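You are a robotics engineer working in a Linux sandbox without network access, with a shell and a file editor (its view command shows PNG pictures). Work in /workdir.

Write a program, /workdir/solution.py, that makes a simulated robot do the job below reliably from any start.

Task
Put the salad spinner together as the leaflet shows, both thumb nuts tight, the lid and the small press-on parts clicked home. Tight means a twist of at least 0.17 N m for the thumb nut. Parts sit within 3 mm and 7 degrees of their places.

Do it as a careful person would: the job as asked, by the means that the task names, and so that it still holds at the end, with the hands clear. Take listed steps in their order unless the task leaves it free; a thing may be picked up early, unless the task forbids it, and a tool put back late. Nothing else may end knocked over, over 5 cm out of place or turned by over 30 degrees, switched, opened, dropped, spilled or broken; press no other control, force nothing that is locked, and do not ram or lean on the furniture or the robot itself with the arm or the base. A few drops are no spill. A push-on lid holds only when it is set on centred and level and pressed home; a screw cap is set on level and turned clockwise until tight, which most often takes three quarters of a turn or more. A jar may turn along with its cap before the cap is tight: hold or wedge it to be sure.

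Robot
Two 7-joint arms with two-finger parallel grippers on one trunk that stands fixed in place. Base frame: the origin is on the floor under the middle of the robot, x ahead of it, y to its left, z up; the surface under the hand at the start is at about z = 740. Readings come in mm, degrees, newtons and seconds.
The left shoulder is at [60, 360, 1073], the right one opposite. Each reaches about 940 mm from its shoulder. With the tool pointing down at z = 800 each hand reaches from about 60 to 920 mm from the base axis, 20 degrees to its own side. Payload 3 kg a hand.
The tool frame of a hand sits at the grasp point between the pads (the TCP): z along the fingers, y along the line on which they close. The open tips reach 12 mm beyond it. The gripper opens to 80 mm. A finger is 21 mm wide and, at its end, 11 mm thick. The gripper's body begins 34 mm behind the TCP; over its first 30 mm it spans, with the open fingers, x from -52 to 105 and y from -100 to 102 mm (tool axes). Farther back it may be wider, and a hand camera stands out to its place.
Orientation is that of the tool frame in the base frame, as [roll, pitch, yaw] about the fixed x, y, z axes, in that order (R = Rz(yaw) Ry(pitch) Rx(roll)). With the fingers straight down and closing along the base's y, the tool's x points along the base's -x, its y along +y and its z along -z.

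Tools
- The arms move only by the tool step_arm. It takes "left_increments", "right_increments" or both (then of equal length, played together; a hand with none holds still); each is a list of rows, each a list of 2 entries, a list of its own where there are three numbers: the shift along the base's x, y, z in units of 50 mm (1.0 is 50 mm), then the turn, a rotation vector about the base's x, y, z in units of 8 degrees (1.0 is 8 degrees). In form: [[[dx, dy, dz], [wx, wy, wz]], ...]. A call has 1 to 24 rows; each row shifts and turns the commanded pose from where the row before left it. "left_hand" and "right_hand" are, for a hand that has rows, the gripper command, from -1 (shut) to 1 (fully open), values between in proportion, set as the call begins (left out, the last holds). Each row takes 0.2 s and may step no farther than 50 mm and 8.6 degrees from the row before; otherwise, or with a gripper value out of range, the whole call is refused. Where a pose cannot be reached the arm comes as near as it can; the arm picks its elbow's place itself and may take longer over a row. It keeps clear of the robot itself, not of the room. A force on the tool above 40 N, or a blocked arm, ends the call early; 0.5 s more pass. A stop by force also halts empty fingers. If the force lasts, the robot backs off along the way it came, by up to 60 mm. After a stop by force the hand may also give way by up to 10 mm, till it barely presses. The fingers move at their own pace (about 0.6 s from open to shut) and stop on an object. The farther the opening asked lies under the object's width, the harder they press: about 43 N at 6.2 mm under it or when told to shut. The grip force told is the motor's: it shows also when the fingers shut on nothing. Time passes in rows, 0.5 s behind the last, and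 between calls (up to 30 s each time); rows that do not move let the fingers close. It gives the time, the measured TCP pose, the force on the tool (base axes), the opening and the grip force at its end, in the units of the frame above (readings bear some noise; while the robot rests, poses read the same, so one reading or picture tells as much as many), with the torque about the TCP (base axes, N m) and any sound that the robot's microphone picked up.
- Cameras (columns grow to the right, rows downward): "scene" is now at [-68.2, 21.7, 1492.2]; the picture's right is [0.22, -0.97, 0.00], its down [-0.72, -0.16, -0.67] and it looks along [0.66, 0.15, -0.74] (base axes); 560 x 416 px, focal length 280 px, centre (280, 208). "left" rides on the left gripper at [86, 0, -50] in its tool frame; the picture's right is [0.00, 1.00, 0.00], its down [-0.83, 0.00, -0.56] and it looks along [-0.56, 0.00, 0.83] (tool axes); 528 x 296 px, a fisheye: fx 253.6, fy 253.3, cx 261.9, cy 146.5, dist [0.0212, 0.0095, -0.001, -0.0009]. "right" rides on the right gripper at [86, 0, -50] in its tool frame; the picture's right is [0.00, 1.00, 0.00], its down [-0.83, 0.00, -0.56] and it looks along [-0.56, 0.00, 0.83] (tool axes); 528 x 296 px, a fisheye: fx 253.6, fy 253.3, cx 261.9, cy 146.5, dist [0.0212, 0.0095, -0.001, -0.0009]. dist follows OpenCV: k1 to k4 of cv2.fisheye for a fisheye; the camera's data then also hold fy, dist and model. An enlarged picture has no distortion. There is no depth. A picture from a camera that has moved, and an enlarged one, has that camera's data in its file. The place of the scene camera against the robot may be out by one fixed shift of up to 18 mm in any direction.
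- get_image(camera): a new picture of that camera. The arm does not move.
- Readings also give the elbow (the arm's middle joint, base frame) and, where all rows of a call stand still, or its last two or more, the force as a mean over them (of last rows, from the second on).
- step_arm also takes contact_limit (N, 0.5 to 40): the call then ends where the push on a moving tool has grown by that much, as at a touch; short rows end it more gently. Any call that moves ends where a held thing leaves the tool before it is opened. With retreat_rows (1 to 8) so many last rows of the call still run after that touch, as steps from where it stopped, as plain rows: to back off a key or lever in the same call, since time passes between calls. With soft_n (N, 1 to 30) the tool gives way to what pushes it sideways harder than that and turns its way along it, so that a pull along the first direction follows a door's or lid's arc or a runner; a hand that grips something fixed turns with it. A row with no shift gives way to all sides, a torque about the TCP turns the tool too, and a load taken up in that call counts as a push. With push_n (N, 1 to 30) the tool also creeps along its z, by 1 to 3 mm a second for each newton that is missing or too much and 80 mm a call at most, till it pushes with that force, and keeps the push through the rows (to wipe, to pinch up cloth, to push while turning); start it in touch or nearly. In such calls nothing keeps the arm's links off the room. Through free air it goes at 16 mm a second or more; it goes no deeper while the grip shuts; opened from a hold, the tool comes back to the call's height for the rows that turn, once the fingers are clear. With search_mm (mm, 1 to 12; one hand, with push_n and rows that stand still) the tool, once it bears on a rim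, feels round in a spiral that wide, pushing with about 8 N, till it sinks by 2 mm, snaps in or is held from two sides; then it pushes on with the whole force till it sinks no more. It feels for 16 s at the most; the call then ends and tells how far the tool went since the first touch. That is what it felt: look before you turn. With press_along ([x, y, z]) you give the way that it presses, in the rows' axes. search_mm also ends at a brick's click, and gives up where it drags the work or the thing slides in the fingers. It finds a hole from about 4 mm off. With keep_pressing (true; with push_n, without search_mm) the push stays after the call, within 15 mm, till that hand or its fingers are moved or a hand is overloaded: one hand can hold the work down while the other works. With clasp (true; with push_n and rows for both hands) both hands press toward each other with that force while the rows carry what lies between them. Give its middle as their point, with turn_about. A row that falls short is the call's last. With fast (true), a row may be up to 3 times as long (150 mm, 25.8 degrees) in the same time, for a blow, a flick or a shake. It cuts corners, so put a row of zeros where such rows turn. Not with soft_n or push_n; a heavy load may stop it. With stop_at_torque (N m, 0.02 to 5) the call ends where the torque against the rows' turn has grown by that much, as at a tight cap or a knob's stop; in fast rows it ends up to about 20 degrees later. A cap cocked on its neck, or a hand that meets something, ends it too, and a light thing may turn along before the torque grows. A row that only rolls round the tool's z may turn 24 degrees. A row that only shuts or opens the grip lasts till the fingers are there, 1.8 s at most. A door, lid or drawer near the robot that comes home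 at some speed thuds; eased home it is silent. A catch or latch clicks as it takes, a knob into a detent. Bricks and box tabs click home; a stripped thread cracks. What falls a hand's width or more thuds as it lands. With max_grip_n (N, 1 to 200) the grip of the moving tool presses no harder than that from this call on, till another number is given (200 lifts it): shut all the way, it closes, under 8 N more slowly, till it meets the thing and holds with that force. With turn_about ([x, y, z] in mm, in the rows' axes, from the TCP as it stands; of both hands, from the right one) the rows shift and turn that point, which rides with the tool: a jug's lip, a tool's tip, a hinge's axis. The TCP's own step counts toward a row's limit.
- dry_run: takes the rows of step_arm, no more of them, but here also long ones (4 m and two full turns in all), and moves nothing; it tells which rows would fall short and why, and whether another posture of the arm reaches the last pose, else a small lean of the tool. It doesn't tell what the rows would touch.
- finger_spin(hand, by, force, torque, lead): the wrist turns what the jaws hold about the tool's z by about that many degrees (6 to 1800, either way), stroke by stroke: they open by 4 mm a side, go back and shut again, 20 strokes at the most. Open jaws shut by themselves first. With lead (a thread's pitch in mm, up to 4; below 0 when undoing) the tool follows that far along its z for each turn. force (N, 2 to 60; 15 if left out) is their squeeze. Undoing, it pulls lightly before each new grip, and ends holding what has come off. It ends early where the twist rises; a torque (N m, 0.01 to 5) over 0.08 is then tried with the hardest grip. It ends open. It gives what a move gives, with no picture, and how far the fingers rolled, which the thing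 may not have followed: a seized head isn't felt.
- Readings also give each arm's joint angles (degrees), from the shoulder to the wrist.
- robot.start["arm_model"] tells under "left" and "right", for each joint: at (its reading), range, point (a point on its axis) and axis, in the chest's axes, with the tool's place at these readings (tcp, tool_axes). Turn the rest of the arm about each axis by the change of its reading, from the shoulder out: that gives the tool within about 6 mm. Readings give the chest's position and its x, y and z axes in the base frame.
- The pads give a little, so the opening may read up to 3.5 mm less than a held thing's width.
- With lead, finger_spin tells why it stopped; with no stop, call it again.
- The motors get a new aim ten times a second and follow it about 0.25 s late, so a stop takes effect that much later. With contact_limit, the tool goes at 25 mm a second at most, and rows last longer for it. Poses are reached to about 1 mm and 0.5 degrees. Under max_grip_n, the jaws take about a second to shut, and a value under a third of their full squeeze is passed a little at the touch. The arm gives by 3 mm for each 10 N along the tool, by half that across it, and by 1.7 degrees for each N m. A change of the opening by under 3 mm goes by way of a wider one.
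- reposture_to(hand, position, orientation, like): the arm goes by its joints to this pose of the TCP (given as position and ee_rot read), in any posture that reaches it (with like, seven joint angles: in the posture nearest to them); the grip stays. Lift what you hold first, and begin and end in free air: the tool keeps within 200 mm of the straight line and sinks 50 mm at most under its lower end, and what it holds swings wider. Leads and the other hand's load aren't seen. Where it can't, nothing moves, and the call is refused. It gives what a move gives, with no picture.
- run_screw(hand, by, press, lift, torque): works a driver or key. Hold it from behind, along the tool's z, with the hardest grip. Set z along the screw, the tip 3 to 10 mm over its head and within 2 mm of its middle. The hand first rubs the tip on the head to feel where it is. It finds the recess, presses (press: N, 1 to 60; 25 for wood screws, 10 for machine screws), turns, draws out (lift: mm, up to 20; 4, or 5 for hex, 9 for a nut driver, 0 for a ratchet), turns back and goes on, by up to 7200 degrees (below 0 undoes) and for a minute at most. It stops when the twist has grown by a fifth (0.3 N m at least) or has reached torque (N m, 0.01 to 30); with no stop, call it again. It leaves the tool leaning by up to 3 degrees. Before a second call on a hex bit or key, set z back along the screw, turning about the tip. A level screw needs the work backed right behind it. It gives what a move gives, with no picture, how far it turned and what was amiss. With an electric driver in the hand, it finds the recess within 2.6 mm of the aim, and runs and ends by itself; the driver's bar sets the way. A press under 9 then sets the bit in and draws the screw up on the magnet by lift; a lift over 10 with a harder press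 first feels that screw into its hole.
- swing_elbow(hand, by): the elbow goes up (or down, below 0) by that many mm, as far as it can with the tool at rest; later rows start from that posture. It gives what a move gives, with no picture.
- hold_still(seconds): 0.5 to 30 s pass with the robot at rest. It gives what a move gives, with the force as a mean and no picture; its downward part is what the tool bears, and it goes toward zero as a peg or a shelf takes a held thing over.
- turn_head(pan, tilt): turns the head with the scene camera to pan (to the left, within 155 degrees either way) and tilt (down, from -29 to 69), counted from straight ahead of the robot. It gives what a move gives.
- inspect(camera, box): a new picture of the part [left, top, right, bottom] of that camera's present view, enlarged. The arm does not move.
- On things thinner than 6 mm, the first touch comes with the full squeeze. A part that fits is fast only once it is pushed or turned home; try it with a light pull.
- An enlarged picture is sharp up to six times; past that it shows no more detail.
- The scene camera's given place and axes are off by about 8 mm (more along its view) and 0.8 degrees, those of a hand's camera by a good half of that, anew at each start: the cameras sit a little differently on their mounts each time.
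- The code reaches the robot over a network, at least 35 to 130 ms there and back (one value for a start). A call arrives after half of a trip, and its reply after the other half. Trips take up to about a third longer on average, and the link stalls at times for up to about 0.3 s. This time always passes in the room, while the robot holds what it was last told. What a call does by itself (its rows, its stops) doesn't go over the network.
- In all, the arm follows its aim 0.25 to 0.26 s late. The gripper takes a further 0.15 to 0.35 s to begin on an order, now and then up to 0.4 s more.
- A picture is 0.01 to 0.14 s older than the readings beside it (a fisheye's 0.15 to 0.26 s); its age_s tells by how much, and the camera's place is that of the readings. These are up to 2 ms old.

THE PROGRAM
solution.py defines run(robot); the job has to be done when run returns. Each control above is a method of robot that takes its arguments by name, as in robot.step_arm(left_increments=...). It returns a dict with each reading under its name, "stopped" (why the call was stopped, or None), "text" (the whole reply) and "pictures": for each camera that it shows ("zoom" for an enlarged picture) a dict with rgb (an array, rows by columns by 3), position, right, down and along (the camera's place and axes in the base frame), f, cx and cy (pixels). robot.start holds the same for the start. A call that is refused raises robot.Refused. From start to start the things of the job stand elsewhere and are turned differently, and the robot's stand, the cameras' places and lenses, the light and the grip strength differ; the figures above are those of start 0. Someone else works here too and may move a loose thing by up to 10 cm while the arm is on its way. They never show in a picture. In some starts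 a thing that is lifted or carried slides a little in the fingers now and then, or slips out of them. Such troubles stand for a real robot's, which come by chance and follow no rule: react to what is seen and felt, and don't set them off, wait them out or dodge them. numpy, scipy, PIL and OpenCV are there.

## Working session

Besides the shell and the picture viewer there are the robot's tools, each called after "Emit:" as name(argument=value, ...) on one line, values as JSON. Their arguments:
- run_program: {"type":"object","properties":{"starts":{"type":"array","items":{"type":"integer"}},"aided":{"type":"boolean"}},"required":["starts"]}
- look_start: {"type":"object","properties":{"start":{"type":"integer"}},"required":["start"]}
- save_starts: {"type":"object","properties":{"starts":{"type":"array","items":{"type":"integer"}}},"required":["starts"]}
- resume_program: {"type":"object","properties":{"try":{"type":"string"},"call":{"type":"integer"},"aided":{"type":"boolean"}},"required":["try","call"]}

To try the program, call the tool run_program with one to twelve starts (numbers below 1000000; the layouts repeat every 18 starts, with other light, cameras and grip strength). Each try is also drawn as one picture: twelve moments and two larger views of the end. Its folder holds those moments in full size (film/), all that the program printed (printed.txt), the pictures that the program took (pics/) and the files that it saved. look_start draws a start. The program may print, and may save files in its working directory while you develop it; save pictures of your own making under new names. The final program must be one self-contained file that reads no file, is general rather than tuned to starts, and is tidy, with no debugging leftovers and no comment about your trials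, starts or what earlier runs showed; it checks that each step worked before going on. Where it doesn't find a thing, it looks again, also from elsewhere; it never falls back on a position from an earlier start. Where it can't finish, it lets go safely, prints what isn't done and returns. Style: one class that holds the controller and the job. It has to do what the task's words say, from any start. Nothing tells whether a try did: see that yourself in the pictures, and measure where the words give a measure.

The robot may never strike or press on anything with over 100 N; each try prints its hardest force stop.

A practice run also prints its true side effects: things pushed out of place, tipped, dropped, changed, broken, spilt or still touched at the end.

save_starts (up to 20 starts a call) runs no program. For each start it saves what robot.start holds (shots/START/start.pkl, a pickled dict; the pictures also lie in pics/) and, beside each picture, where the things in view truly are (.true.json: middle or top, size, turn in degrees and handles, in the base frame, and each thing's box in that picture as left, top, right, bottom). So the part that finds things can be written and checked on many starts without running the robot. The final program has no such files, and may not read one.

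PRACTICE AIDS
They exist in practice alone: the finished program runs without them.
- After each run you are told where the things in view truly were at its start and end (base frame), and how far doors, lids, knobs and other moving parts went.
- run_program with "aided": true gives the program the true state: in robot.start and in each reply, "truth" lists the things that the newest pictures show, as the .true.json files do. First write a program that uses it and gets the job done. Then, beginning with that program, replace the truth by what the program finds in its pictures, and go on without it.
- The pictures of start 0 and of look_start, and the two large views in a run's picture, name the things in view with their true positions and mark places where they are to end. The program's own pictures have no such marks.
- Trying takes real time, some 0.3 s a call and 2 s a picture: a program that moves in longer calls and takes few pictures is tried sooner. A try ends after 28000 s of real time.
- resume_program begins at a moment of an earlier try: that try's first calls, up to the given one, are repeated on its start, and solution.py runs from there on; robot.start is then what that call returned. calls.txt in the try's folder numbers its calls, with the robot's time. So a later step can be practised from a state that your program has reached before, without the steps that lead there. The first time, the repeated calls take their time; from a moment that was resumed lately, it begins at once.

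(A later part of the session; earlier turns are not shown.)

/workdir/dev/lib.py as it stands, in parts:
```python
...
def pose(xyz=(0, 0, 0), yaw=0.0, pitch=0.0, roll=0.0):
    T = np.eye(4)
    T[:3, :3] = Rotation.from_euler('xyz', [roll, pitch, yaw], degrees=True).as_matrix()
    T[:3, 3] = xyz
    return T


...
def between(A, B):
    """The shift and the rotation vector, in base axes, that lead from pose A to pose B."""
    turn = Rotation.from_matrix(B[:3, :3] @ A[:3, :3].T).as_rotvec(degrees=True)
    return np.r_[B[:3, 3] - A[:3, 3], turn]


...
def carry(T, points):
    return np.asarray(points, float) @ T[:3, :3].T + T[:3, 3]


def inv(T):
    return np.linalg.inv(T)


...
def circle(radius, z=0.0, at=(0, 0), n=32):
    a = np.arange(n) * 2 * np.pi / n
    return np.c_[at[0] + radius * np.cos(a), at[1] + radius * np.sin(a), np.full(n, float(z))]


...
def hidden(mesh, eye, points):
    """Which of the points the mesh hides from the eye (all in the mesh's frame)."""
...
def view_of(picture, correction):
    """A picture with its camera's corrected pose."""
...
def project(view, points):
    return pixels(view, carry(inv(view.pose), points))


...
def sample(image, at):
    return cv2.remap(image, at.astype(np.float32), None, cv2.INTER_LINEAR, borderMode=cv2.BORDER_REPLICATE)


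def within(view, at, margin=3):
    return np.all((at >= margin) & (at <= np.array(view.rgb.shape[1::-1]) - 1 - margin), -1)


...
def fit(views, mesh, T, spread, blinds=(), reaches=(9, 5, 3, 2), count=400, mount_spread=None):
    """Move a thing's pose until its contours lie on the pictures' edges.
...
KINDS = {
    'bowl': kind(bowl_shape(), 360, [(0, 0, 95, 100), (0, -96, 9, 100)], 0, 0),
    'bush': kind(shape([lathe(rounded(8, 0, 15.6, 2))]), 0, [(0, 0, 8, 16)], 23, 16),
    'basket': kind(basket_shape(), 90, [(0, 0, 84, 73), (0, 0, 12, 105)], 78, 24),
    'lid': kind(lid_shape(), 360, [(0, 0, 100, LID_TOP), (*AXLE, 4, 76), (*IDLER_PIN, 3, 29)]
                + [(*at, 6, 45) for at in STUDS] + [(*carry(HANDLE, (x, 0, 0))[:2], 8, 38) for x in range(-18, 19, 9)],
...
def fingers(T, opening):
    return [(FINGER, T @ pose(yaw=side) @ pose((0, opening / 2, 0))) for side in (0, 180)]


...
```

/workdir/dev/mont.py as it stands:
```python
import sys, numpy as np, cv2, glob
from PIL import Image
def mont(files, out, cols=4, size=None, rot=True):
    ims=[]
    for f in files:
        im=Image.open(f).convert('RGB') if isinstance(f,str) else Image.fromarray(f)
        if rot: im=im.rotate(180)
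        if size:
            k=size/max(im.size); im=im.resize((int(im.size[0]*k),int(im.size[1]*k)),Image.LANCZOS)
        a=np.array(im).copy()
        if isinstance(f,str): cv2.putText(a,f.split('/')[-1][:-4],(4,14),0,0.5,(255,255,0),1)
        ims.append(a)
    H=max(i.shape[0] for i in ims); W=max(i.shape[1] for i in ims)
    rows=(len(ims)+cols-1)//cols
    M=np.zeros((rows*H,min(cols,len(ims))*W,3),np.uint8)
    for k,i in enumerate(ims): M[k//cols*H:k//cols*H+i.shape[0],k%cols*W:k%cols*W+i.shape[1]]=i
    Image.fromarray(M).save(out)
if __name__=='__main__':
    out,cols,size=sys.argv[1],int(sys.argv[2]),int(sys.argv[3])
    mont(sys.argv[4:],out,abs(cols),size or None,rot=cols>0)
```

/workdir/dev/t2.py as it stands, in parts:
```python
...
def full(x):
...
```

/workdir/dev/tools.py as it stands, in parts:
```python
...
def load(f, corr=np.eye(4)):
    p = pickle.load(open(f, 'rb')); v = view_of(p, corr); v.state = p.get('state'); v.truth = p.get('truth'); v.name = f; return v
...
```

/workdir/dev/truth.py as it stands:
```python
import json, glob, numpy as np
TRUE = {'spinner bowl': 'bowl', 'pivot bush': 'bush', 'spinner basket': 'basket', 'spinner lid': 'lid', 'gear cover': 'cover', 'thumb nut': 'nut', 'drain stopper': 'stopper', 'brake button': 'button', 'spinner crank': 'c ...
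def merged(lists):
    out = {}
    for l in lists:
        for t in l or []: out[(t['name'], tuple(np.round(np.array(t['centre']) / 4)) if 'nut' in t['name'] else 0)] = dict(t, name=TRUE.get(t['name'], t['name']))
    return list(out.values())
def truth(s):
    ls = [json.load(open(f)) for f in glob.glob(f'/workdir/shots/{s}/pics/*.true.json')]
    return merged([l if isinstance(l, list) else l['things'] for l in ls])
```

Emit:
run_program(starts=[0,4,5,6,7,8,9,10,13,14,15,16], aided=true)

```text
start 0: the program ran to its end; ended at 70 s after 40 calls; force stops 0; side effects: none; picture: runs/018_start0/film.png
truly, at the start (base frame, mm): spinner bowl middle [566.0, 288.0, 790.0], turned 83.0 degrees; pivot bush middle [653.0, -65.0, 752.0], turned -131.0 degrees; spinner basket middle [757.0, 531.0, 792.0], turned -91.0 degrees; small gear middle [623.0, -221.0, 745.0], turned -13.0 degrees; idler gear middle [601.0, 114.0, 745.0], turned 67.0 degrees; large gear middle [660.0, 6.0, 768.0], turned -90.0 degrees; gear cover middle [745.0, -64.0, 758.0], turned -90.0 degrees; spinner crank middle [523.0, -245.0, 753.0], turned 53.0 degrees; spinner lid middle [541.0, 525.0, 778.0], turned 3.0 degrees; thumb nut middle [725.0, 136.0, 747.0], turned -64.0 degrees; thumb nut middle [483.0, 96.0, 747.0], turned 175.0 degrees; brake button middle [821.0, -114.0, 751.0], turned 180.0 degrees; drain stopper middle [478.0, 144.0, 751.0], turned 56.0 degrees; axle cap middle [455.0, -128.0, 746.0], turned 134.0 degrees; spinner grip middle [846.0, 8.0, 750.0], turned 94.0 degrees; gear tray middle [645.0, -64.0, 749.0], turned -90.0 degrees
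truly, at the end (base frame, mm): spinner bowl middle [566.0, 288.0, 790.0], turned 83.0 degrees; pivot bush middle [653.0, -65.0, 752.0], turned -131.0 degrees; spinner basket middle [757.0, 531.0, 792.0], turned -91.0 degrees; small gear middle [623.0, -221.0, 745.0], turned -13.0 degrees; idler gear middle [601.0, 114.0, 745.0], turned 67.0 degrees; large gear middle [660.0, 6.0, 768.0], turned -90.0 degrees; gear cover middle [745.0, -64.0, 758.0], turned -90.0 degrees; spinner crank middle [523.0, -245.0, 753.0], turned 53.0 degrees; spinner lid middle [541.0, 525.0, 778.0], turned 3.0 degrees; thumb nut middle [725.0, 136.0, 747.0], turned -64.0 degrees; thumb nut middle [483.0, 96.0, 747.0], turned 175.0 degrees; brake button middle [821.0, -114.0, 751.0], turned 180.0 degrees; drain stopper middle [478.0, 144.0, 751.0], turned 56.0 degrees; axle cap middle [455.0, -128.0, 746.0], turned 134.0 degrees; spinner grip middle [846.0, 8.0, 750.0], turned 94.0 degrees; red napkin middle [616.0, -596.0, 762.0]
short right (760, -330) [ 2.95  1.29 -2.62  0.09 -0.01 -0.01] 540.390962229217
short left (510, 390) [-2.7   1.87  2.91 -0.    0.    0.31] 294.13820358294225

start 4: the program ran to its end; ended at 70 s after 40 calls; force stops 0; side effects: none; picture: runs/018_start4/film.png
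truly, at the start (base frame, mm): spinner bowl middle [710.0, 198.0, 790.0], turned 175.0 degrees; pivot bush middle [623.0, -35.0, 752.0], turned -3.0 degrees; spinner basket middle [846.0, 476.0, 792.0], turned 8.0 degrees; small gear middle [550.0, -39.0, 749.0], turned -173.0 degrees; idler gear middle [607.0, -301.0, 745.0], turned 139.0 degrees; large gear middle [532.0, 280.0, 764.0], turned -124.0 degrees; gear cover middle [745.0, -114.0, 758.0], turned -90.0 degrees; spinner crank middle [505.0, 75.0, 753.0], turned -112.0 degrees; spinner lid middle [615.0, 449.0, 778.0], turned -94.0 degrees; thumb nut middle [616.0, 29.0, 747.0], turned -9.0 degrees; thumb nut middle [621.0, -152.0, 751.0], turned 21.0 degrees; brake button middle [507.0, -130.0, 755.0], turned 90.0 degrees; drain stopper middle [662.0, -310.0, 751.0], turned 20.0 degrees; axle cap middle [663.0, -32.0, 750.0], turned -177.0 degrees; spinner grip middle [514.0, -184.0, 759.0], turned 65.0 degrees; gear tray middle [645.0, -114.0, 749.0], turned -90.0 degrees
truly, at the end (base frame, mm): spinner bowl middle [710.0, 198.0, 790.0], turned 175.0 degrees; pivot bush middle [623.0, -35.0, 752.0], turned -3.0 degrees; spinner basket middle [846.0, 476.0, 792.0], turned 8.0 degrees; small gear middle [550.0, -39.0, 749.0], turned -173.0 degrees; idler gear middle [607.0, -301.0, 745.0], turned 139.0 degrees; large gear middle [532.0, 280.0, 764.0], turned -124.0 degrees; gear cover middle [745.0, -114.0, 758.0], turned -90.0 degrees; spinner crank middle [505.0, 75.0, 753.0], turned -112.0 degrees; spinner lid middle [615.0, 449.0, 778.0], turned -94.0 degrees; thumb nut middle [616.0, 29.0, 747.0], turned -9.0 degrees; thumb nut middle [621.0, -152.0, 751.0], turned 21.0 degrees; brake button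 middle [507.0, -130.0, 755.0], turned 90.0 degrees; drain stopper middle [662.0, -310.0, 751.0], turned 20.0 degrees; axle cap middle [663.0, -32.0, 750.0], turned -177.0 degrees; spinner grip middle [514.0, -184.0, 759.0], turned 65.0 degrees; red napkin middle [616.0, -646.0, 762.0]
short left (760, 390) [-1.24 -1.35 -3.67  0.2  -0.06 -0.26] 540.04809662039

start 5: the program ran to its end; ended at 69 s after 40 calls; force stops 0; side effects: none; picture: runs/018_start5/film.png
truly, at the start (base frame, mm): spinner bowl middle [754.0, 299.0, 790.0], turned 4.0 degrees; pivot bush middle [608.0, 305.0, 748.0], turned -163.0 degrees; spinner basket middle [812.0, 621.0, 792.0], turned -28.0 degrees; small gear middle [554.0, 144.0, 745.0], turned 12.0 degrees; idler gear middle [499.0, -106.0, 749.0], turned 119.0 degrees; large gear middle [660.0, 56.0, 768.0], turned -90.0 degrees; gear cover middle [745.0, -14.0, 758.0], turned -90.0 degrees; spinner crank middle [610.0, -177.0, 753.0], turned -164.0 degrees; spinner lid middle [566.0, 540.0, 778.0], turned -82.0 degrees; thumb nut middle [575.0, -252.0, 747.0], turned -130.0 degrees; thumb nut middle [759.0, 153.0, 747.0], turned -135.0 degrees; brake button middle [540.0, 8.0, 755.0], turned -144.0 degrees; drain stopper middle [700.0, -210.0, 751.0], turned -48.0 degrees; axle cap middle [567.0, 221.0, 746.0], turned 178.0 degrees; spinner grip middle [547.0, 95.0, 759.0], turned 42.0 degrees; gear tray middle [645.0, -14.0, 749.0], turned -90.0 degrees
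truly, at the end (base frame, mm): spinner bowl middle [754.0, 299.0, 790.0], turned 4.0 degrees; pivot bush middle [608.0, 305.0, 748.0], turned -163.0 degrees; spinner basket middle [812.0, 621.0, 792.0], turned -28.0 degrees; small gear middle [554.0, 144.0, 745.0], turned 12.0 degrees; idler gear middle [499.0, -106.0, 749.0], turned 119.0 degrees; large gear middle [660.0, 56.0, 768.0], turned -90.0 degrees; gear cover middle [745.0, -14.0, 758.0], turned -90.0 degrees; spinner crank middle [610.0, -177.0, 753.0], turned -164.0 degrees; spinner lid middle [566.0, 540.0, 778.0], turned -82.0 degrees; thumb nut middle [575.0, -252.0, 747.0], turned -130.0 degrees; thumb nut middle [759.0, 153.0, 747.0], turned -135.0 degrees; brake button middle [540.0, 8.0, 755.0], turned -144.0 degrees; drain stopper middle [700.0, -210.0, 751.0], turned -48.0 degrees; axle cap middle [567.0, 221.0, 746.0], turned 178.0 degrees; spinner grip middle [547.0, 95.0, 759.0], turned 42.0 degrees; red napkin middle [616.0, -546.0, 762.0]
short left (510, 150) [-0.21 -4.53 -2.97 -0.44  0.12 -0.02] 338.90105138023176
short left (760, 390) [-1.67  1.16  4.43  0.11 -0.08 -0.01] 540.499355560113
short left (510, 390) [ 2.04 -3.46  1.63  0.14 -0.17 -0.25] 294.32253532424244

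start 6: the program ran to its end; ended at 70 s after 40 calls; force stops 0; side effects: none; picture: runs/018_start6/film.png
truly, at the start (base frame, mm): spinner bowl middle [595.0, 236.0, 790.0], turned -90.0 degrees; pivot bush middle [744.0, 162.0, 748.0], turned -112.0 degrees; spinner basket middle [815.0, 575.0, 792.0], turned -79.0 degrees; small gear middle [456.0, 255.0, 745.0], turned 37.0 degrees; idler gear middle [625.0, -15.0, 749.0], turned -89.0 degrees; large gear middle [615.0, -262.0, 764.0], turned 167.0 degrees; gear cover middle [745.0, -64.0, 758.0], turned -90.0 degrees; spinner crank middle [847.0, 62.0, 753.0], turned -127.0 degrees; spinner lid middle [585.0, 471.0, 778.0], turned -175.0 degrees; thumb nut middle [733.0, -176.0, 751.0], turned 92.0 degrees; thumb nut middle [606.0, 111.0, 747.0], turned -78.0 degrees; brake button middle [462.0, 29.0, 751.0], turned 52.0 degrees; drain stopper middle [521.0, -250.0, 751.0], turned -83.0 degrees; axle cap middle [516.0, -67.0, 750.0], turned 107.0 degrees; spinner grip middle [508.0, 92.0, 755.0], turned -82.0 degrees; gear tray middle [645.0, -64.0, 749.0], turned -90.0 degrees
truly, at the end (base frame, mm): spinner bowl middle [595.0, 236.0, 790.0], turned -90.0 degrees; pivot bush middle [744.0, 162.0, 748.0], turned -112.0 degrees; spinner basket middle [815.0, 575.0, 792.0], turned -79.0 degrees; small gear middle [456.0, 255.0, 745.0], turned 37.0 degrees; idler gear middle [625.0, -15.0, 749.0], turned -89.0 degrees; large gear middle [615.0, -262.0, 764.0], turned 167.0 degrees; gear cover middle [745.0, -64.0, 758.0], turned -90.0 degrees; spinner crank middle [847.0, 62.0, 753.0], turned -127.0 degrees; spinner lid middle [585.0, 471.0, 778.0], turned -175.0 degrees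; thumb nut middle [733.0, -176.0, 751.0], turned 92.0 degrees; thumb nut middle [606.0, 111.0, 747.0], turned -78.0 degrees; brake button middle [462.0, 29.0, 751.0], turned 52.0 degrees; drain stopper middle [521.0, -250.0, 751.0], turned -83.0 degrees; axle cap middle [516.0, -67.0, 750.0], turned 107.0 degrees; spinner grip middle [508.0, 92.0, 755.0], turned -82.0 degrees; red napkin middle [616.0, -596.0, 762.0]
short right (760, -90) [ 4.08  2.04  2.81 -0.23 -0.25 -0.03] 588.5694553839992
short right (760, -330) [-3.38  0.75 -4.49 -0.01 -0.1   0.15] 539.287095537759
short left (760, 390) [-0.74  3.39  3.01 -0.04  0.2  -0.25] 539.8243529622891
short left (760, 620) [ 1.14  0.22 -4.09  0.28 -0.3  -0.18] 585.5858878084684
short left [640.47 477.35 915.24   6.94   7.   180.  ] [-1.53 -2.35  3.74 -0.01  0.1   0.14] 533.2275424699928

start 7: the program ran to its end; ended at 68 s after 40 calls; force stops 0; side effects: none; picture: runs/018_start7/film.png
truly, at the start (base frame, mm): spinner bowl middle [666.0, 236.0, 790.0], turned -91.0 degrees; pivot bush middle [507.0, -103.0, 748.0], turned -21.0 degrees; spinner basket middle [882.0, 593.0, 792.0], turned 150.0 degrees; small gear middle [636.0, 95.0, 745.0], turned 68.0 degrees; idler gear middle [688.0, 36.0, 749.0], turned -13.0 degrees; large gear middle [828.0, 248.0, 764.0], turned -78.0 degrees; gear cover middle [795.0, -72.0, 758.0], turned -91.0 degrees; spinner crank middle [833.0, 156.0, 753.0], turned -130.0 degrees; spinner lid middle [581.0, 517.0, 778.0], turned -135.0 degrees; thumb nut middle [597.0, -246.0, 747.0], turned 7.0 degrees; thumb nut middle [611.0, 49.0, 751.0], turned 91.0 degrees; brake button middle [531.0, 117.0, 751.0], turned 90.0 degrees; drain stopper middle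 [592.0, -116.0, 755.0], turned -138.0 degrees; axle cap middle [584.0, 102.0, 746.0], turned 64.0 degrees; spinner grip middle [700.0, -105.0, 759.0], turned 150.0 degrees; gear tray middle [695.0, -69.0, 749.0], turned -91.0 degrees
truly, at the end (base frame, mm): spinner bowl middle [666.0, 236.0, 790.0], turned -91.0 degrees; pivot bush middle [507.0, -103.0, 748.0], turned -21.0 degrees; spinner basket middle [882.0, 593.0, 792.0], turned 150.0 degrees; small gear middle [636.0, 95.0, 745.0], turned 68.0 degrees; idler gear middle [688.0, 36.0, 749.0], turned -13.0 degrees; large gear middle [828.0, 248.0, 764.0], turned -78.0 degrees; gear cover middle [795.0, -72.0, 758.0], turned -91.0 degrees; spinner crank middle [833.0, 156.0, 753.0], turned -130.0 degrees; spinner lid middle [581.0, 517.0, 778.0], turned -135.0 degrees; thumb nut middle [597.0, -246.0, 747.0], turned 7.0 degrees; thumb nut middle [611.0, 49.0, 751.0], turned 91.0 degrees; brake button middle [531.0, 117.0, 751.0], turned 90.0 degrees; drain stopper middle [592.0, -116.0, 755.0], turned -138.0 degrees; axle cap middle [584.0, 102.0, 746.0], turned 64.0 degrees; spinner grip middle [700.0, -105.0, 759.0], turned 150.0 degrees; red napkin middle [666.0, -596.0, 762.0]
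short right (760, -330) [-1.11 -2.73 -4.91 -0.27  0.04 -0.27] 539.877238674393
short right [789.76 -53.13 890.57 106.4   -1.   180.  ] [ 1.56 -0.83  3.77  0.12 -0.07 -0.3 ] 703.6829462226005
short left (510, 620) [-2.74 -4.    1.91  0.2   0.04 -0.1 ] 361.38641738778534
short left (760, 620) [ 2.13 -0.18 -6.19 -0.21 -0.01 -0.11] 586.015649206927
short left [636.19 528.29 915.17  11.77   7.   180.  ] [ 2.59  3.69  1.07  0.12 -0.08 -0.04] 541.2181601304416
short left [569.71 572.19 915.17 101.77   7.   180.  ] [-1.99 -3.91  2.07  0.06  0.21  0.15] 472.0947181093604

start 8: the program ran to its end; ended at 72 s after 40 calls; force stops 0; side effects: none; picture: runs/018_start8/film.png
truly, at the start (base frame, mm): spinner bowl middle [570.0, 177.0, 790.0], turned -94.0 degrees; pivot bush middle [464.0, -139.0, 748.0], turned 109.0 degrees; spinner basket middle [816.0, 558.0, 792.0], turned 148.0 degrees; small gear middle [536.0, -5.0, 745.0], turned -116.0 degrees; idler gear middle [652.0, -259.0, 749.0], turned -141.0 degrees; large gear middle [744.0, 159.0, 764.0], turned -147.0 degrees; gear cover middle [745.0, -164.0, 758.0], turned -90.0 degrees; spinner crank middle [814.0, 61.0, 753.0], turned 118.0 degrees; spinner lid middle [575.0, 447.0, 778.0], turned -4.0 degrees; thumb nut middle [746.0, 82.0, 747.0], turned -123.0 degrees; thumb nut middle [549.0, -375.0, 747.0], turned 100.0 degrees; brake button middle [468.0, -42.0, 751.0], turned 31.0 degrees; drain stopper middle [581.0, -313.0, 751.0], turned 9.0 degrees; axle cap middle [702.0, -382.0, 746.0], turned -112.0 degrees; spinner grip middle [840.0, -79.0, 755.0], turned 78.0 degrees; gear tray middle [645.0, -164.0, 749.0], turned -90.0 degrees
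truly, at the end (base frame, mm): spinner bowl middle [570.0, 177.0, 790.0], turned -94.0 degrees; pivot bush middle [464.0, -139.0, 748.0], turned 109.0 degrees; spinner basket middle [816.0, 558.0, 792.0], turned 148.0 degrees; small gear middle [536.0, -5.0, 745.0], turned -116.0 degrees; idler gear middle [652.0, -259.0, 749.0], turned -141.0 degrees; large gear middle [744.0, 159.0, 764.0], turned -147.0 degrees; gear cover middle [745.0, -164.0, 758.0], turned -90.0 degrees; spinner crank middle [814.0, 61.0, 753.0], turned 118.0 degrees; spinner lid middle [575.0, 447.0, 778.0], turned -4.0 degrees; thumb nut middle [746.0, 82.0, 747.0], turned -123.0 degrees; thumb nut middle [549.0, -375.0, 747.0], turned 100.0 degrees; brake button middle [468.0, -42.0, 751.0], turned 31.0 degrees; drain stopper middle [581.0, -313.0, 751.0], turned 9.0 degrees; axle cap middle [702.0, -382.0, 746.0], turned -112.0 degrees; spinner grip middle [840.0, -79.0, 755.0], turned 78.0 degrees; red napkin middle [616.0, -696.0, 762.0]
short left (760, 390) [ 1.81 -3.61 -1.62 -0.31  0.14  0.13] 539.945538612595

start 9: the program ran to its end; ended at 69 s after 40 calls; force stops 0; side effects: none; picture: runs/018_start9/film.png
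truly, at the start (base frame, mm): spinner bowl middle [594.0, 254.0, 790.0], turned -92.0 degrees; pivot bush middle [647.0, 109.0, 748.0], turned -77.0 degrees; spinner basket middle [835.0, 613.0, 792.0], turned -85.0 degrees; small gear middle [741.0, -238.0, 745.0], turned -170.0 degrees; idler gear middle [512.0, 114.0, 745.0], turned 116.0 degrees; large gear middle [820.0, 224.0, 764.0], turned 60.0 degrees; gear cover middle [745.0, -64.0, 758.0], turned -90.0 degrees; spinner crank middle [641.0, -131.0, 757.0], turned -113.0 degrees; spinner lid middle [599.0, 503.0, 778.0], turned -105.0 degrees; thumb nut middle [735.0, 237.0, 747.0], turned -80.0 degrees; thumb nut middle [538.0, -240.0, 747.0], turned -10.0 degrees; brake button middle [462.0, -177.0, 751.0], turned -175.0 degrees; drain stopper middle [703.0, 122.0, 751.0], turned 40.0 degrees; axle cap middle [509.0, -105.0, 750.0], turned -177.0 degrees; spinner grip middle [857.0, 84.0, 755.0], turned -152.0 degrees; gear tray middle [645.0, -64.0, 749.0], turned -90.0 degrees
truly, at the end (base frame, mm): spinner bowl middle [594.0, 254.0, 790.0], turned -92.0 degrees; pivot bush middle [647.0, 109.0, 748.0], turned -77.0 degrees; spinner basket middle [835.0, 613.0, 792.0], turned -85.0 degrees; small gear middle [741.0, -238.0, 745.0], turned -170.0 degrees; idler gear middle [512.0, 114.0, 745.0], turned 116.0 degrees; large gear middle [820.0, 224.0, 764.0], turned 60.0 degrees; gear cover middle [745.0, -64.0, 758.0], turned -90.0 degrees; spinner crank middle [641.0, -131.0, 757.0], turned -113.0 degrees; spinner lid middle [599.0, 503.0, 778.0], turned -105.0 degrees; thumb nut middle [735.0, 237.0, 747.0], turned -80.0 degrees; thumb nut middle [538.0, -240.0, 747.0], turned -10.0 degrees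; brake button middle [462.0, -177.0, 751.0], turned -175.0 degrees; drain stopper middle [703.0, 122.0, 751.0], turned 40.0 degrees; axle cap middle [509.0, -105.0, 750.0], turned -177.0 degrees; spinner grip middle [857.0, 84.0, 755.0], turned -152.0 degrees; red napkin middle [616.0, -596.0, 762.0]

start 10: the program ran to its end; ended at 72 s after 40 calls; force stops 0; side effects: none; picture: runs/018_start10/film.png
truly, at the start (base frame, mm): spinner bowl middle [600.0, 138.0, 790.0], turned 176.0 degrees; pivot bush middle [416.0, -276.0, 748.0], turned -129.0 degrees; spinner basket middle [769.0, 541.0, 792.0], turned 170.0 degrees; small gear middle [421.0, 119.0, 745.0], turned 179.0 degrees; idler gear middle [795.0, -3.0, 745.0], turned 57.0 degrees; large gear middle [763.0, 97.0, 764.0], turned 75.0 degrees; gear cover middle [695.0, -164.0, 758.0], turned -90.0 degrees; spinner crank middle [795.0, -115.0, 753.0], turned -120.0 degrees; spinner lid middle [499.0, 447.0, 778.0], turned 162.0 degrees; thumb nut middle [544.0, -72.0, 751.0], turned 120.0 degrees; thumb nut middle [413.0, -118.0, 747.0], turned -129.0 degrees; brake button middle [719.0, -56.0, 755.0], turned 16.0 degrees; drain stopper middle [453.0, -330.0, 751.0], turned -132.0 degrees; axle cap middle [625.0, -329.0, 746.0], turned 7.0 degrees; spinner grip middle [631.0, -275.0, 759.0], turned -173.0 degrees; gear tray middle [595.0, -164.0, 749.0], turned -90.0 degrees
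truly, at the end (base frame, mm): spinner bowl middle [600.0, 138.0, 790.0], turned 176.0 degrees; pivot bush middle [416.0, -276.0, 748.0], turned -129.0 degrees; spinner basket middle [769.0, 541.0, 792.0], turned 170.0 degrees; small gear middle [421.0, 119.0, 745.0], turned 179.0 degrees; idler gear middle [795.0, -3.0, 745.0], turned 57.0 degrees; large gear middle [763.0, 97.0, 764.0], turned 75.0 degrees; gear cover middle [695.0, -164.0, 758.0], turned -90.0 degrees; spinner crank middle [795.0, -115.0, 753.0], turned -120.0 degrees; spinner lid middle [499.0, 447.0, 778.0], turned 162.0 degrees; thumb nut middle [544.0, -72.0, 751.0], turned 120.0 degrees; thumb nut middle [413.0, -118.0, 747.0], turned -129.0 degrees; brake button middle [719.0, -56.0, 755.0], turned 16.0 degrees; drain stopper middle [453.0, -330.0, 751.0], turned -132.0 degrees; axle cap middle [625.0, -329.0, 746.0], turned 7.0 degrees; spinner grip middle [631.0, -275.0, 759.0], turned -173.0 degrees; red napkin middle [566.0, -697.0, 762.0]

start 13: the program ran to its end; ended at 68 s after 40 calls; force stops 0; side effects: none; picture: runs/018_start13/film.png
truly, at the start (base frame, mm): spinner bowl middle [574.0, 295.0, 790.0], turned -97.0 degrees; pivot bush middle [605.0, -163.0, 748.0], turned 7.0 degrees; spinner basket middle [775.0, 627.0, 792.0], turned 7.0 degrees; small gear middle [643.0, -34.0, 749.0], turned 88.0 degrees; idler gear middle [646.0, 51.0, 749.0], turned -174.0 degrees; large gear middle [804.0, 183.0, 764.0], turned 76.0 degrees; gear cover middle [745.0, -14.0, 758.0], turned -90.0 degrees; spinner crank middle [783.0, 312.0, 753.0], turned -36.0 degrees; spinner lid middle [552.0, 540.0, 778.0], turned 90.0 degrees; thumb nut middle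 [713.0, 230.0, 747.0], turned -6.0 degrees; thumb nut middle [548.0, 141.0, 747.0], turned -84.0 degrees; brake button middle [571.0, -211.0, 751.0], turned -153.0 degrees; drain stopper middle [664.0, 162.0, 751.0], turned -2.0 degrees; axle cap middle [458.0, -54.0, 746.0], turned 144.0 degrees; spinner grip middle [640.0, 90.0, 759.0], turned 37.0 degrees; gear tray middle [645.0, -14.0, 749.0], turned -90.0 degrees
truly, at the end (base frame, mm): spinner bowl middle [574.0, 295.0, 790.0], turned -97.0 degrees; pivot bush middle [605.0, -163.0, 748.0], turned 7.0 degrees; spinner basket middle [775.0, 627.0, 792.0], turned 7.0 degrees; small gear middle [643.0, -34.0, 749.0], turned 88.0 degrees; idler gear middle [646.0, 51.0, 749.0], turned -174.0 degrees; large gear middle [804.0, 183.0, 764.0], turned 76.0 degrees; gear cover middle [745.0, -14.0, 758.0], turned -90.0 degrees; spinner crank middle [783.0, 312.0, 753.0], turned -36.0 degrees; spinner lid middle [552.0, 540.0, 778.0], turned 90.0 degrees; thumb nut middle [713.0, 230.0, 747.0], turned -6.0 degrees; thumb nut middle [548.0, 141.0, 747.0], turned -84.0 degrees; brake button middle [571.0, -211.0, 751.0], turned -153.0 degrees; drain stopper middle [664.0, 162.0, 751.0], turned -2.0 degrees; axle cap middle [458.0, -54.0, 746.0], turned 144.0 degrees; spinner grip middle [640.0, 90.0, 759.0], turned 37.0 degrees; red napkin middle [616.0, -546.0, 762.0]
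short right (510, -330) [ 5.12  2.08 -2.17  0.09 -0.01  0.25] 294.8994639412092
short right [730.32  21.77 886.54 111.8    7.   180.  ] [-4.18 -2.03  1.24  0.2   0.3  -0.13] 687.5987494219985
short left (760, 150) [-1.82  4.25  2.98  0.09 -0.01  0.04] 569.8870832911001
short left (760, 390) [ 3.83 -3.98 -3.42 -0.13  0.18 -0.09] 539.9256846975927
short left (760, 620) [-3.69  0.45  3.48  0.32  0.18  0.14] 585.6861696782851

start 14: the program ran to its end; ended at 73 s after 40 calls; force stops 0; side effects: none; picture: runs/018_start14/film.png
truly, at the start (base frame, mm): spinner bowl middle [654.0, 146.0, 790.0], turned 173.0 degrees; pivot bush middle [792.0, 100.0, 748.0], turned -165.0 degrees; spinner basket middle [837.0, 514.0, 792.0], turned 86.0 degrees; small gear middle [474.0, 94.0, 745.0], turned 68.0 degrees; idler gear middle [642.0, -1.0, 745.0], turned -131.0 degrees; large gear middle [631.0, -144.0, 768.0], turned 41.0 degrees; gear cover middle [745.0, -164.0, 758.0], turned -90.0 degrees; spinner crank middle [515.0, -353.0, 753.0], turned 79.0 degrees; spinner lid middle [585.0, 416.0, 778.0], turned -106.0 degrees; thumb nut middle [706.0, -357.0, 747.0], turned -124.0 degrees; thumb nut middle [545.0, -127.0, 751.0], turned 61.0 degrees; brake button middle [572.0, -4.0, 751.0], turned -64.0 degrees; drain stopper middle [499.0, -137.0, 755.0], turned -13.0 degrees; axle cap middle [464.0, -237.0, 746.0], turned 89.0 degrees; spinner grip middle [827.0, -147.0, 755.0], turned 1.0 degrees; gear tray middle [645.0, -164.0, 749.0], turned -90.0 degrees
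truly, at the end (base frame, mm): spinner bowl middle [654.0, 146.0, 790.0], turned 173.0 degrees; pivot bush middle [792.0, 100.0, 748.0], turned -165.0 degrees; spinner basket middle [837.0, 514.0, 792.0], turned 86.0 degrees; small gear middle [474.0, 94.0, 745.0], turned 68.0 degrees; idler gear middle [642.0, -1.0, 745.0], turned -131.0 degrees; large gear middle [631.0, -144.0, 768.0], turned 41.0 degrees; gear cover middle [745.0, -164.0, 758.0], turned -90.0 degrees; spinner crank middle [515.0, -353.0, 753.0], turned 79.0 degrees; spinner lid middle [585.0, 416.0, 778.0], turned -106.0 degrees; thumb nut middle [706.0, -357.0, 747.0], turned -124.0 degrees; thumb nut middle [545.0, -127.0, 751.0], turned 61.0 degrees; brake button middle [572.0, -4.0, 751.0], turned -64.0 degrees; drain stopper middle [499.0, -137.0, 755.0], turned -13.0 degrees; axle cap middle [464.0, -237.0, 746.0], turned 89.0 degrees; spinner grip middle [827.0, -147.0, 755.0], turned 1.0 degrees; red napkin middle [616.0, -696.0, 762.0]

start 15: the program ran to its end; ended at 70 s after 40 calls; force stops 0; side effects: none; picture: runs/018_start15/film.png
truly, at the start (base frame, mm): spinner bowl middle [665.0, 255.0, 790.0], turned -89.0 degrees; pivot bush middle [612.0, -79.0, 752.0], turned -75.0 degrees; spinner basket middle [879.0, 642.0, 792.0], turned 171.0 degrees; small gear middle [673.0, -173.0, 749.0], turned -118.0 degrees; idler gear middle [581.0, -151.0, 749.0], turned -70.0 degrees; large gear middle [710.0, 6.0, 768.0], turned -90.0 degrees; gear cover middle [795.0, -64.0, 758.0], turned -90.0 degrees; spinner crank middle [877.0, 309.0, 753.0], turned 62.0 degrees; spinner lid middle [630.0, 483.0, 778.0], turned -99.0 degrees; thumb nut middle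 [598.0, -221.0, 747.0], turned 49.0 degrees; thumb nut middle [689.0, -68.0, 751.0], turned -81.0 degrees; brake button middle [499.0, 22.0, 751.0], turned 66.0 degrees; drain stopper middle [688.0, 125.0, 751.0], turned 160.0 degrees; axle cap middle [672.0, -109.0, 750.0], turned -24.0 degrees; spinner grip middle [852.0, 136.0, 755.0], turned -80.0 degrees; gear tray middle [695.0, -64.0, 749.0], turned -90.0 degrees
truly, at the end (base frame, mm): spinner bowl middle [665.0, 255.0, 790.0], turned -89.0 degrees; pivot bush middle [612.0, -79.0, 752.0], turned -75.0 degrees; spinner basket middle [879.0, 642.0, 792.0], turned 171.0 degrees; small gear middle [673.0, -173.0, 749.0], turned -118.0 degrees; idler gear middle [581.0, -151.0, 749.0], turned -70.0 degrees; large gear middle [710.0, 6.0, 768.0], turned -90.0 degrees; gear cover middle [795.0, -64.0, 758.0], turned -90.0 degrees; spinner crank middle [877.0, 309.0, 753.0], turned 62.0 degrees; spinner lid middle [630.0, 483.0, 778.0], turned -99.0 degrees; thumb nut middle [598.0, -221.0, 747.0], turned 49.0 degrees; thumb nut middle [689.0, -68.0, 751.0], turned -81.0 degrees; brake button middle [499.0, 22.0, 751.0], turned 66.0 degrees; drain stopper middle [688.0, 125.0, 751.0], turned 160.0 degrees; axle cap middle [672.0, -109.0, 750.0], turned -24.0 degrees; spinner grip middle [852.0, 136.0, 755.0], turned -80.0 degrees; red napkin middle [666.0, -597.0, 762.0]

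start 16: the program ran to its end; ended at 68 s after 40 calls; force stops 0; side effects: none; picture: runs/018_start16/film.png
truly, at the start (base frame, mm): spinner bowl middle [495.0, 136.0, 790.0], turned -90.0 degrees; pivot bush middle [664.0, 125.0, 748.0], turned 70.0 degrees; spinner basket middle [703.0, 288.0, 792.0], turned -87.0 degrees; small gear middle [743.0, 134.0, 745.0], turned 46.0 degrees; idler gear middle [542.0, -326.0, 745.0], turned 100.0 degrees; large gear middle [560.0, -94.0, 768.0], turned -90.0 degrees; gear cover middle [645.0, -164.0, 758.0], turned -90.0 degrees; spinner crank middle [748.0, 10.0, 753.0], turned -20.0 degrees; spinner lid middle [497.0, 443.0, 778.0], turned -91.0 degrees; thumb nut middle [364.0, 70.0, 747.0], turned -52.0 degrees; thumb nut middle [831.0, -121.0, 747.0], turned -10.0 degrees; brake button middle [658.0, 31.0, 751.0], turned 16.0 degrees; drain stopper middle [404.0, -150.0, 755.0], turned 76.0 degrees; axle cap middle [784.0, -122.0, 746.0], turned -134.0 degrees; spinner grip middle [649.0, -363.0, 755.0], turned 100.0 degrees; gear tray middle [545.0, -164.0, 749.0], turned -90.0 degrees
truly, at the end (base frame, mm): spinner bowl middle [495.0, 136.0, 790.0], turned -90.0 degrees; pivot bush middle [664.0, 125.0, 748.0], turned 70.0 degrees; spinner basket middle [703.0, 288.0, 792.0], turned -87.0 degrees; small gear middle [743.0, 134.0, 745.0], turned 46.0 degrees; idler gear middle [542.0, -326.0, 745.0], turned 100.0 degrees; large gear middle [560.0, -94.0, 768.0], turned -90.0 degrees; gear cover middle [645.0, -164.0, 758.0], turned -90.0 degrees; spinner crank middle [748.0, 10.0, 753.0], turned -20.0 degrees; spinner lid middle [497.0, 443.0, 778.0], turned -91.0 degrees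; thumb nut middle [364.0, 70.0, 747.0], turned -52.0 degrees; thumb nut middle [831.0, -121.0, 747.0], turned -10.0 degrees; brake button middle [658.0, 31.0, 751.0], turned 16.0 degrees; drain stopper middle [404.0, -150.0, 755.0], turned 76.0 degrees; axle cap middle [784.0, -122.0, 746.0], turned -134.0 degrees; spinner grip middle [649.0, -363.0, 755.0], turned 100.0 degrees; red napkin middle [516.0, -696.0, 762.0]
```

```bash
cd /workdir/dev; python3 - <<'EOF'
import pickle, glob
from truth import *
for r in sorted(glob.glob('../runs/01[78]_*')):
    T=merged([pickle.load(open(f,'rb'))['truth'] for f in glob.glob(r+'/p????.pkl')])
    d={t['name']:t for t in T}; lf=d.get('leaflet')
    print(r[8:],len(T),lf and (lf['centre'],lf['size'],lf['yaw']), d['tray']['centre'][:2], [n for n in d if n not in TRUE.values() and 'gear' not in n])
EOF
```

```text
017_start1 18 ([1056.0, 272.0, 873.0], [420.0, 193.0, 265.0], -88.0) [695.0, -64.0] ['red napkin']
017_start2 18 ([1005.0, 295.0, 873.0], [420.0, 193.0, 265.0], -97.0) [710.0, -91.0] ['red napkin']
017_start3 18 ([993.0, 91.0, 873.0], [420.0, 193.0, 265.0], -97.0) [658.0, -212.0] ['red napkin']
018_start0 18 ([979.0, 293.0, 873.0], [420.0, 193.0, 265.0], -89.0) [645.0, -64.0] ['red napkin']
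018_start10 18 ([939.0, 66.0, 873.0], [420.0, 193.0, 265.0], -89.0) [595.0, -164.0] ['red napkin']
018_start13 18 ([994.0, 385.0, 873.0], [420.0, 193.0, 265.0], -90.0) [645.0, -14.0] ['red napkin']
018_start14 18 ([942.0, 111.0, 873.0], [420.0, 193.0, 265.0], -87.0) [645.0, -164.0] ['red napkin']
018_start15 18 ([1040.0, 162.0, 873.0], [420.0, 193.0, 265.0], -88.0) [695.0, -64.0] ['red napkin']
018_start16 18 ([916.0, 160.0, 873.0], [420.0, 193.0, 265.0], -91.0) [545.0, -164.0] ['red napkin']
018_start4 18 ([999.0, 75.0, 873.0], [420.0, 193.0, 265.0], -87.0) [645.0, -114.0] ['red napkin']
018_start5 18 ([1002.0, 239.0, 873.0], [420.0, 193.0, 265.0], -95.0) [645.0, -14.0] ['red napkin']
018_start6 18 ([995.0, 197.0, 873.0], [420.0, 193.0, 265.0], -92.0) [645.0, -64.0] ['red napkin']
018_start7 18 ([1030.0, 219.0, 873.0], [420.0, 193.0, 265.0], -98.0) [695.0, -69.0] ['red napkin']
018_start8 18 ([982.0, 90.0, 873.0], [420.0, 193.0, 265.0], -93.0) [645.0, -164.0] ['red napkin']
018_start9 18 ([1002.0, 281.0, 873.0], [420.0, 193.0, 265.0], -92.0) [645.0, -64.0] ['red napkin']
```

```bash
cd /workdir
cat > dev/data.py <<'EOF'
import pickle, glob, sys, time
from lib import *
from truth import merged, TRUE
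from tools import draw
from mont import mont
np.set_printoptions(precision=2, suppress=True, linewidth=190)
def show(T): return np.r_[T[:3, 3], Rotation.from_matrix(T[:3, :3]).as_euler('ZYX', degrees=True)]
OFF = {'bowl': (0, -4.4), 'cover': (15, -7.6), 'crank': (15.5, 0)}
def true_pose(t):
    P = pose((*t['centre'][:2], t['foot_top_z'][0]), t['yaw'])
    return P @ pose((-np.array(OFF.get(t['name'], (0, 0)) + (0,))))
def getview(f, corr=None):
    p = pickle.load(open(f, 'rb')); h = p['hand']
    v = view_of(p, (corr[h] if corr else p.get('corr', np.eye(4)))); v.hand = h; v.truth = p['truth']; s = p['state']
    v.tool = pose(s[h + '_position'], *s[h + '_ee_rot'][::-1]); v.opening = s[h + '_gripper_width']; v.blinds = fingers(v.tool, v.opening); v.name = f; return v
RUNS = sorted(glob.glob('/workdir/runs/01[78]_*'), key=lambda r: int(r.split('start')[1]))
def dataset(r, calibrated=True):
    corr = pickle.load(open(r + '/cal.pkl', 'rb')) if calibrated else None
    vs = [getview(f, corr) for f in sorted(glob.glob(r + '/p????.pkl'))]
    return Record(over=vs[:4] + vs[8:14], cover=vs[4:8], lid=vs[14:], truth=merged([v.truth for v in vs]), name=r.split('start')[1])
EOF
cat > dev/t6.py <<'EOF'
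from data import *
for r in RUNS:
    D = dataset(r, False); T = {t['name']: t for t in D.truth}; cal = {}
    for name, vs, h in (('cover', D.cover, 'right'), ('lid', D.lid, 'left')):
        t0 = time.time(); P = true_pose(T[name]); m = KINDS[name].mesh
        f = fit(vs, m, pose((3, -3, 0)) @ P, [8, 8, 0, 0, 0, 3], reaches=(20, 14, 9, 5, 3, 2, 2), count=500, mount_spread=[5, 5, 6, .5, .5, .5])
        cal[h] = f.mount
        print(D.name, name, between(P, f.pose)[[0, 1, 5]], between(np.eye(4), f.mount), round(f.score, 2), round(time.time() - t0, 1))
    pickle.dump(cal, open(r + '/cal.pkl', 'wb'))
EOF
cd dev && python3 t6.py
```

```text
0 cover [ 0.8  -0.17  0.12] [-2.73 -1.56 -6.11 -0.33  0.1   0.01] 0.88 0.4
0 lid [ 0.28  0.27 -0.09] [ 0.89  2.18  7.67 -0.05  0.14 -0.  ] 0.83 0.5
1 cover [0.33 0.5  0.24] [ 1.64  1.11 -0.55  0.21 -0.32 -0.24] 0.77 0.4
1 lid [-0.25  0.15 -0.15] [-1.48  0.19 -3.77  0.59 -0.33  0.18] 0.85 0.3
2 cover [ 1.11 -0.99  0.05] [ 0.44 -0.88  3.46  0.17 -0.07 -0.22] 0.64 0.2
2 lid [0.55 0.41 0.4 ] [-2.99 -0.1  -0.02  0.15 -0.09 -0.05] 0.87 0.3
3 cover [ 0.5  -0.56 -0.93] [-0.01  1.51 -0.69 -0.02  0.17  0.11] 0.82 0.3
3 lid [ 0.34 -0.16 -0.65] [-0.48  1.7   1.62  0.73 -0.09  0.08] 0.82 0.3
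4 cover [ 0.09  0.4  -0.44] [ 2.77 -2.63  0.06  0.45  0.19  0.19] 0.84 0.2
4 lid [ 0.48  0.11 -0.56] [-1.24 -1.53 -4.66 -0.3   0.2   0.05] 0.8 0.4
5 cover [1.   0.52 0.72] [-3.83 -2.69  0.62 -0.17  0.16 -0.32] 0.78 0.3
5 lid [-0.05 -0.1   0.48] [ 2.55  3.84 -4.85  0.1  -0.25 -0.37] 0.81 0.3
6 cover [-0.59  0.41  0.59] [ 1.25  1.32  2.04  0.05 -0.08 -0.1 ] 0.81 0.2
6 lid [-0.79 -0.25  0.48] [-0.79 -6.   -1.5   0.44  0.13  0.32] 0.83 0.3
7 cover [ 0.26 -0.37 -0.5 ] [ 1.17 -0.15 16.76  0.04  0.18 -0.07] 0.79 0.2
7 lid [ 0.42 -0.06  0.44] [-2.53  4.61  3.95 -0.   -0.14  0.01] 0.85 0.3
8 cover [-0.36  0.62  0.53] [-2.79  0.67  5.3  -0.   -0.02  0.1 ] 0.83 0.2
8 lid [-0.1  -0.49  0.52] [-1.54 -0.75 -3.84  0.63  0.11  0.01] 0.79 0.3
9 cover [ 0.98 -0.15 -0.26] [-2.17  1.44  8.36 -0.11 -0.41  0.05] 0.81 0.2
9 lid [ 0.21 -0.14 -0.24] [1.81 3.35 6.52 0.04 0.38 0.38] 0.83 0.3
10 cover [ 0.63 -0.5   0.52] [ 0.74 -3.28 -3.23  0.21  0.11 -0.16] 0.84 0.2
10 lid [-0.03 -0.37 -0.76] [3.4  0.31 4.08 0.21 0.06 0.01] 0.79 0.3
13 cover [ 0.87  0.82 -0.02] [-6.33 -2.96 -3.69  0.24  0.17 -0.04] 0.81 0.2
13 lid [-0.59  0.45  0.02] [ 1.9  -3.34 -3.56  0.25 -0.16 -0.37] 0.81 0.3
14 cover [-0.35  0.2   0.3 ] [ 3.73  3.03  0.51 -0.03  0.39  0.22] 0.84 0.2
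14 lid [-0.38 -0.38 -0.24] [-3.92  0.53  1.65 -0.19 -0.25  0.13] 0.83 0.3
15 cover [ 0.25 -0.58 -0.2 ] [ 3.19  0.14  6.35  0.09 -0.08 -0.19] 0.82 0.2
15 lid [ 0.57 -0.68  0.57] [ 1.07  4.62 -3.03  0.35 -0.21 -0.24] 0.85 0.3
16 cover [0.62 0.52 0.27] [ 2.96  2.39 -2.33  0.06  0.04 -0.07] 0.85 0.2
16 lid [-0.86 -0.11  0.21] [ 1.5   0.51 -8.77  0.11 -0.25 -0.29] 0.76 0.3
```

```bash
cd /workdir/dev && cat > t7.py <<'EOF'
from data import *
TOP = {'bush': (15.6, 0, 5.5), 'nut': (14, 5, 9), 'stopper': (22, 0, 9), 'button': (22.5, 0, 7), 'grip': (30, 0, 7), 'cap': (13, 0, 7), 'small gear': (10, 7, 9), 'idler gear': (10, 5, 11), 'large gear': (10, 19, 26), 'crank': (15.8, 11.5, 13.5), 'cover': (16.5, 13, 20), 'lid': (17.5, 85, 97), 'basket': (72, 81.5, 83.5), 'bowl': (8, 20, 50)}
def ring(v, P, z, a, b):
    pts = np.stack([carry(P, circle(r, z, n=48)) for r in np.linspace(a, b, 5)])
    at = project(v, pts); ok = within(v, at).ravel()
    for m, B in v.blinds: ok &= ~hidden(m, carry(inv(B), v.pose[:3, 3]), carry(inv(B), pts.reshape(-1, 3)))
    return np.median(sample(v.rgb, at).reshape(-1, 3)[ok], 0) if ok.mean() > .9 else None
def wood(v):
    p = v.rgb[::4, ::4].reshape(-1, 3).astype(float); t = np.log(p + 4); a, b = t[:, 0] - t[:, 1], t[:, 1] - t[:, 2]
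    ok = (a > 0.05) & (b > 0.25) & (a < .75) & (p[:, 0] > 70)
    return np.median(p[ok], 0), ok.mean()
rows = []
for r in RUNS:
    D = dataset(r)
    for v in D.over:
        w, share = wood(v)
        for t in D.truth:
            if t['name'] in TOP and t['tilt'] < 5:
                P = true_pose(t); c = ring(v, P, *TOP[t['name']]); R = KINDS[t['name']].discs[0, 2]; bg = ring(v, P, 0, R + 12, R + 20)
                if c is not None and bg is not None: rows.append((t['name'], D.name, v.hand, P[2, 3] > 742, c, bg, w, share))
pickle.dump(rows, open('rows.pkl', 'wb'))
def feat(c): t = np.log(np.array(c) + 8); return np.array([t.mean(), t[0] - t[1], t[1] - t[2]])
for n in TOP:
    x = np.array([feat(r[4]) - feat(r[6]) for r in rows if r[0] == n]); y = np.array([feat(r[4]) for r in rows if r[0] == n])
    if len(x): print('%-11s' % n, len(x), 'rel', np.median(x, 0), x.std(0), x.min(0), x.max(0), ' raw', np.median(y, 0), y.std(0))
for tray in (0, 1):
    x = np.array([feat(r[5]) - feat(r[6]) for r in rows if r[3] == tray]); print('bg', tray, np.median(x, 0), x.std(0), x.min(0), x.max(0))
x = np.array([feat(r[6]) for r in rows]); print('wood', np.median(x, 0), x.std(0), x.min(0), x.max(0), min(r[7] for r in rows))
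im = np.full((len(TOP) * 24, 1500, 3), 128, np.uint8)
for i, n in enumerate(TOP):
    for k, r in enumerate([r for r in rows if r[0] == n][:70]):
        im[i * 24:i * 24 + 16, 100 + k * 20:118 + k * 20] = r[4]; im[i * 24 + 16:i * 24 + 22, 100 + k * 20:118 + k * 20] = r[5]
    cv2.putText(im, n, (2, i * 24 + 16), 0, .5, (255, 255, 255))
cv2.imwrite('../v/m.png', im[..., ::-1])
EOF
python3 t7.py
```

```text
bush        33 rel [ 0.72 -0.27 -0.28] [0.12 0.03 0.05] [ 0.53 -0.34 -0.41] [ 0.97 -0.22 -0.15]  raw [5.34 0.05 0.16] [0.11 0.03 0.05]
nut         69 rel [-0.55 -0.25 -0.36] [0.19 0.04 0.05] [-0.89 -0.35 -0.43] [-0.   -0.13 -0.22]  raw [4.01 0.06 0.05] [0.21 0.05 0.05]
stopper     27 rel [ 0.11 -0.33 -0.41] [0.11 0.04 0.05] [-0.09 -0.37 -0.5 ] [ 0.31 -0.22 -0.3 ]  raw [ 4.66 -0.01  0.01] [0.19 0.04 0.05]
button      34 rel [-0.11  0.79 -0.27] [0.13 0.1  0.05] [-0.35  0.53 -0.36] [ 0.22  0.96 -0.14]  raw [4.48 1.1  0.15] [0.14 0.09 0.05]
grip        34 rel [ 0.22  0.1  -0.98] [0.14 0.05 0.08] [-0.09 -0.02 -1.11] [ 0.54  0.24 -0.77]  raw [ 4.8   0.41 -0.55] [0.18 0.04 0.09]
cap         35 rel [ 0.42 -0.26 -0.34] [0.29 0.05 0.06] [-0.13 -0.35 -0.43] [ 0.93 -0.14 -0.2 ]  raw [4.93 0.06 0.09] [0.27 0.04 0.06]
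small gear  34 rel [ 0.25 -0.11  0.73] [0.13 0.03 0.14] [ 0.03 -0.21  0.49] [ 0.56 -0.06  1.  ]  raw [4.85 0.22 1.16] [0.14 0.04 0.13]
idler gear  34 rel [-0.05 -0.64 -0.93] [0.15 0.09 0.06] [-0.28 -0.84 -1.05] [ 0.32 -0.38 -0.75]  raw [ 4.5  -0.31 -0.51] [0.2  0.1  0.07]
large gear  26 rel [-0.09  0.32  0.3 ] [0.11 0.04 0.11] [-0.3   0.25  0.17] [0.24 0.46 0.61]  raw [4.48 0.64 0.69] [0.16 0.04 0.09]
crank       31 rel [ 0.74 -0.29 -0.38] [0.12 0.03 0.03] [ 0.45 -0.34 -0.43] [ 0.98 -0.19 -0.29]  raw [5.3  0.03 0.06] [0.17 0.04 0.04]
cover       22 rel [-0.08 -0.72  0.48] [0.14 0.03 0.05] [-0.33 -0.81  0.38] [ 0.22 -0.68  0.59]  raw [ 4.4  -0.39  0.94] [0.16 0.05 0.06]
lid         10 rel [ 0.72 -0.27 -0.38] [0.09 0.02 0.03] [ 0.55 -0.29 -0.4 ] [ 0.87 -0.23 -0.32]  raw [5.39 0.03 0.05] [0.11 0.03 0.04]
basket      8 rel [ 0.21 -0.67  0.34] [0.1  0.03 0.06] [ 0.09 -0.7   0.29] [ 0.37 -0.63  0.47]  raw [ 4.79 -0.37  0.75] [0.08 0.05 0.06]
bowl        13 rel [ 0.31 -0.21 -0.31] [0.1  0.04 0.05] [ 0.15 -0.27 -0.38] [ 0.5  -0.14 -0.25]  raw [4.88 0.09 0.12] [0.1  0.04 0.06]
bg 0 [ 0.01 -0.01  0.01] [0.13 0.08 0.09] [-0.38 -0.78 -0.43] [0.68 0.13 0.58]
bg 1 [ 0.32 -0.44 -0.49] [0.19 0.07 0.26] [-0.18 -0.62 -0.66] [ 0.7  -0.25  0.36]
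wood [4.55 0.32 0.42] [0.13 0.04 0.04] [4.16 0.2  0.32] [4.88 0.43 0.49] 0.2104568411386593
```

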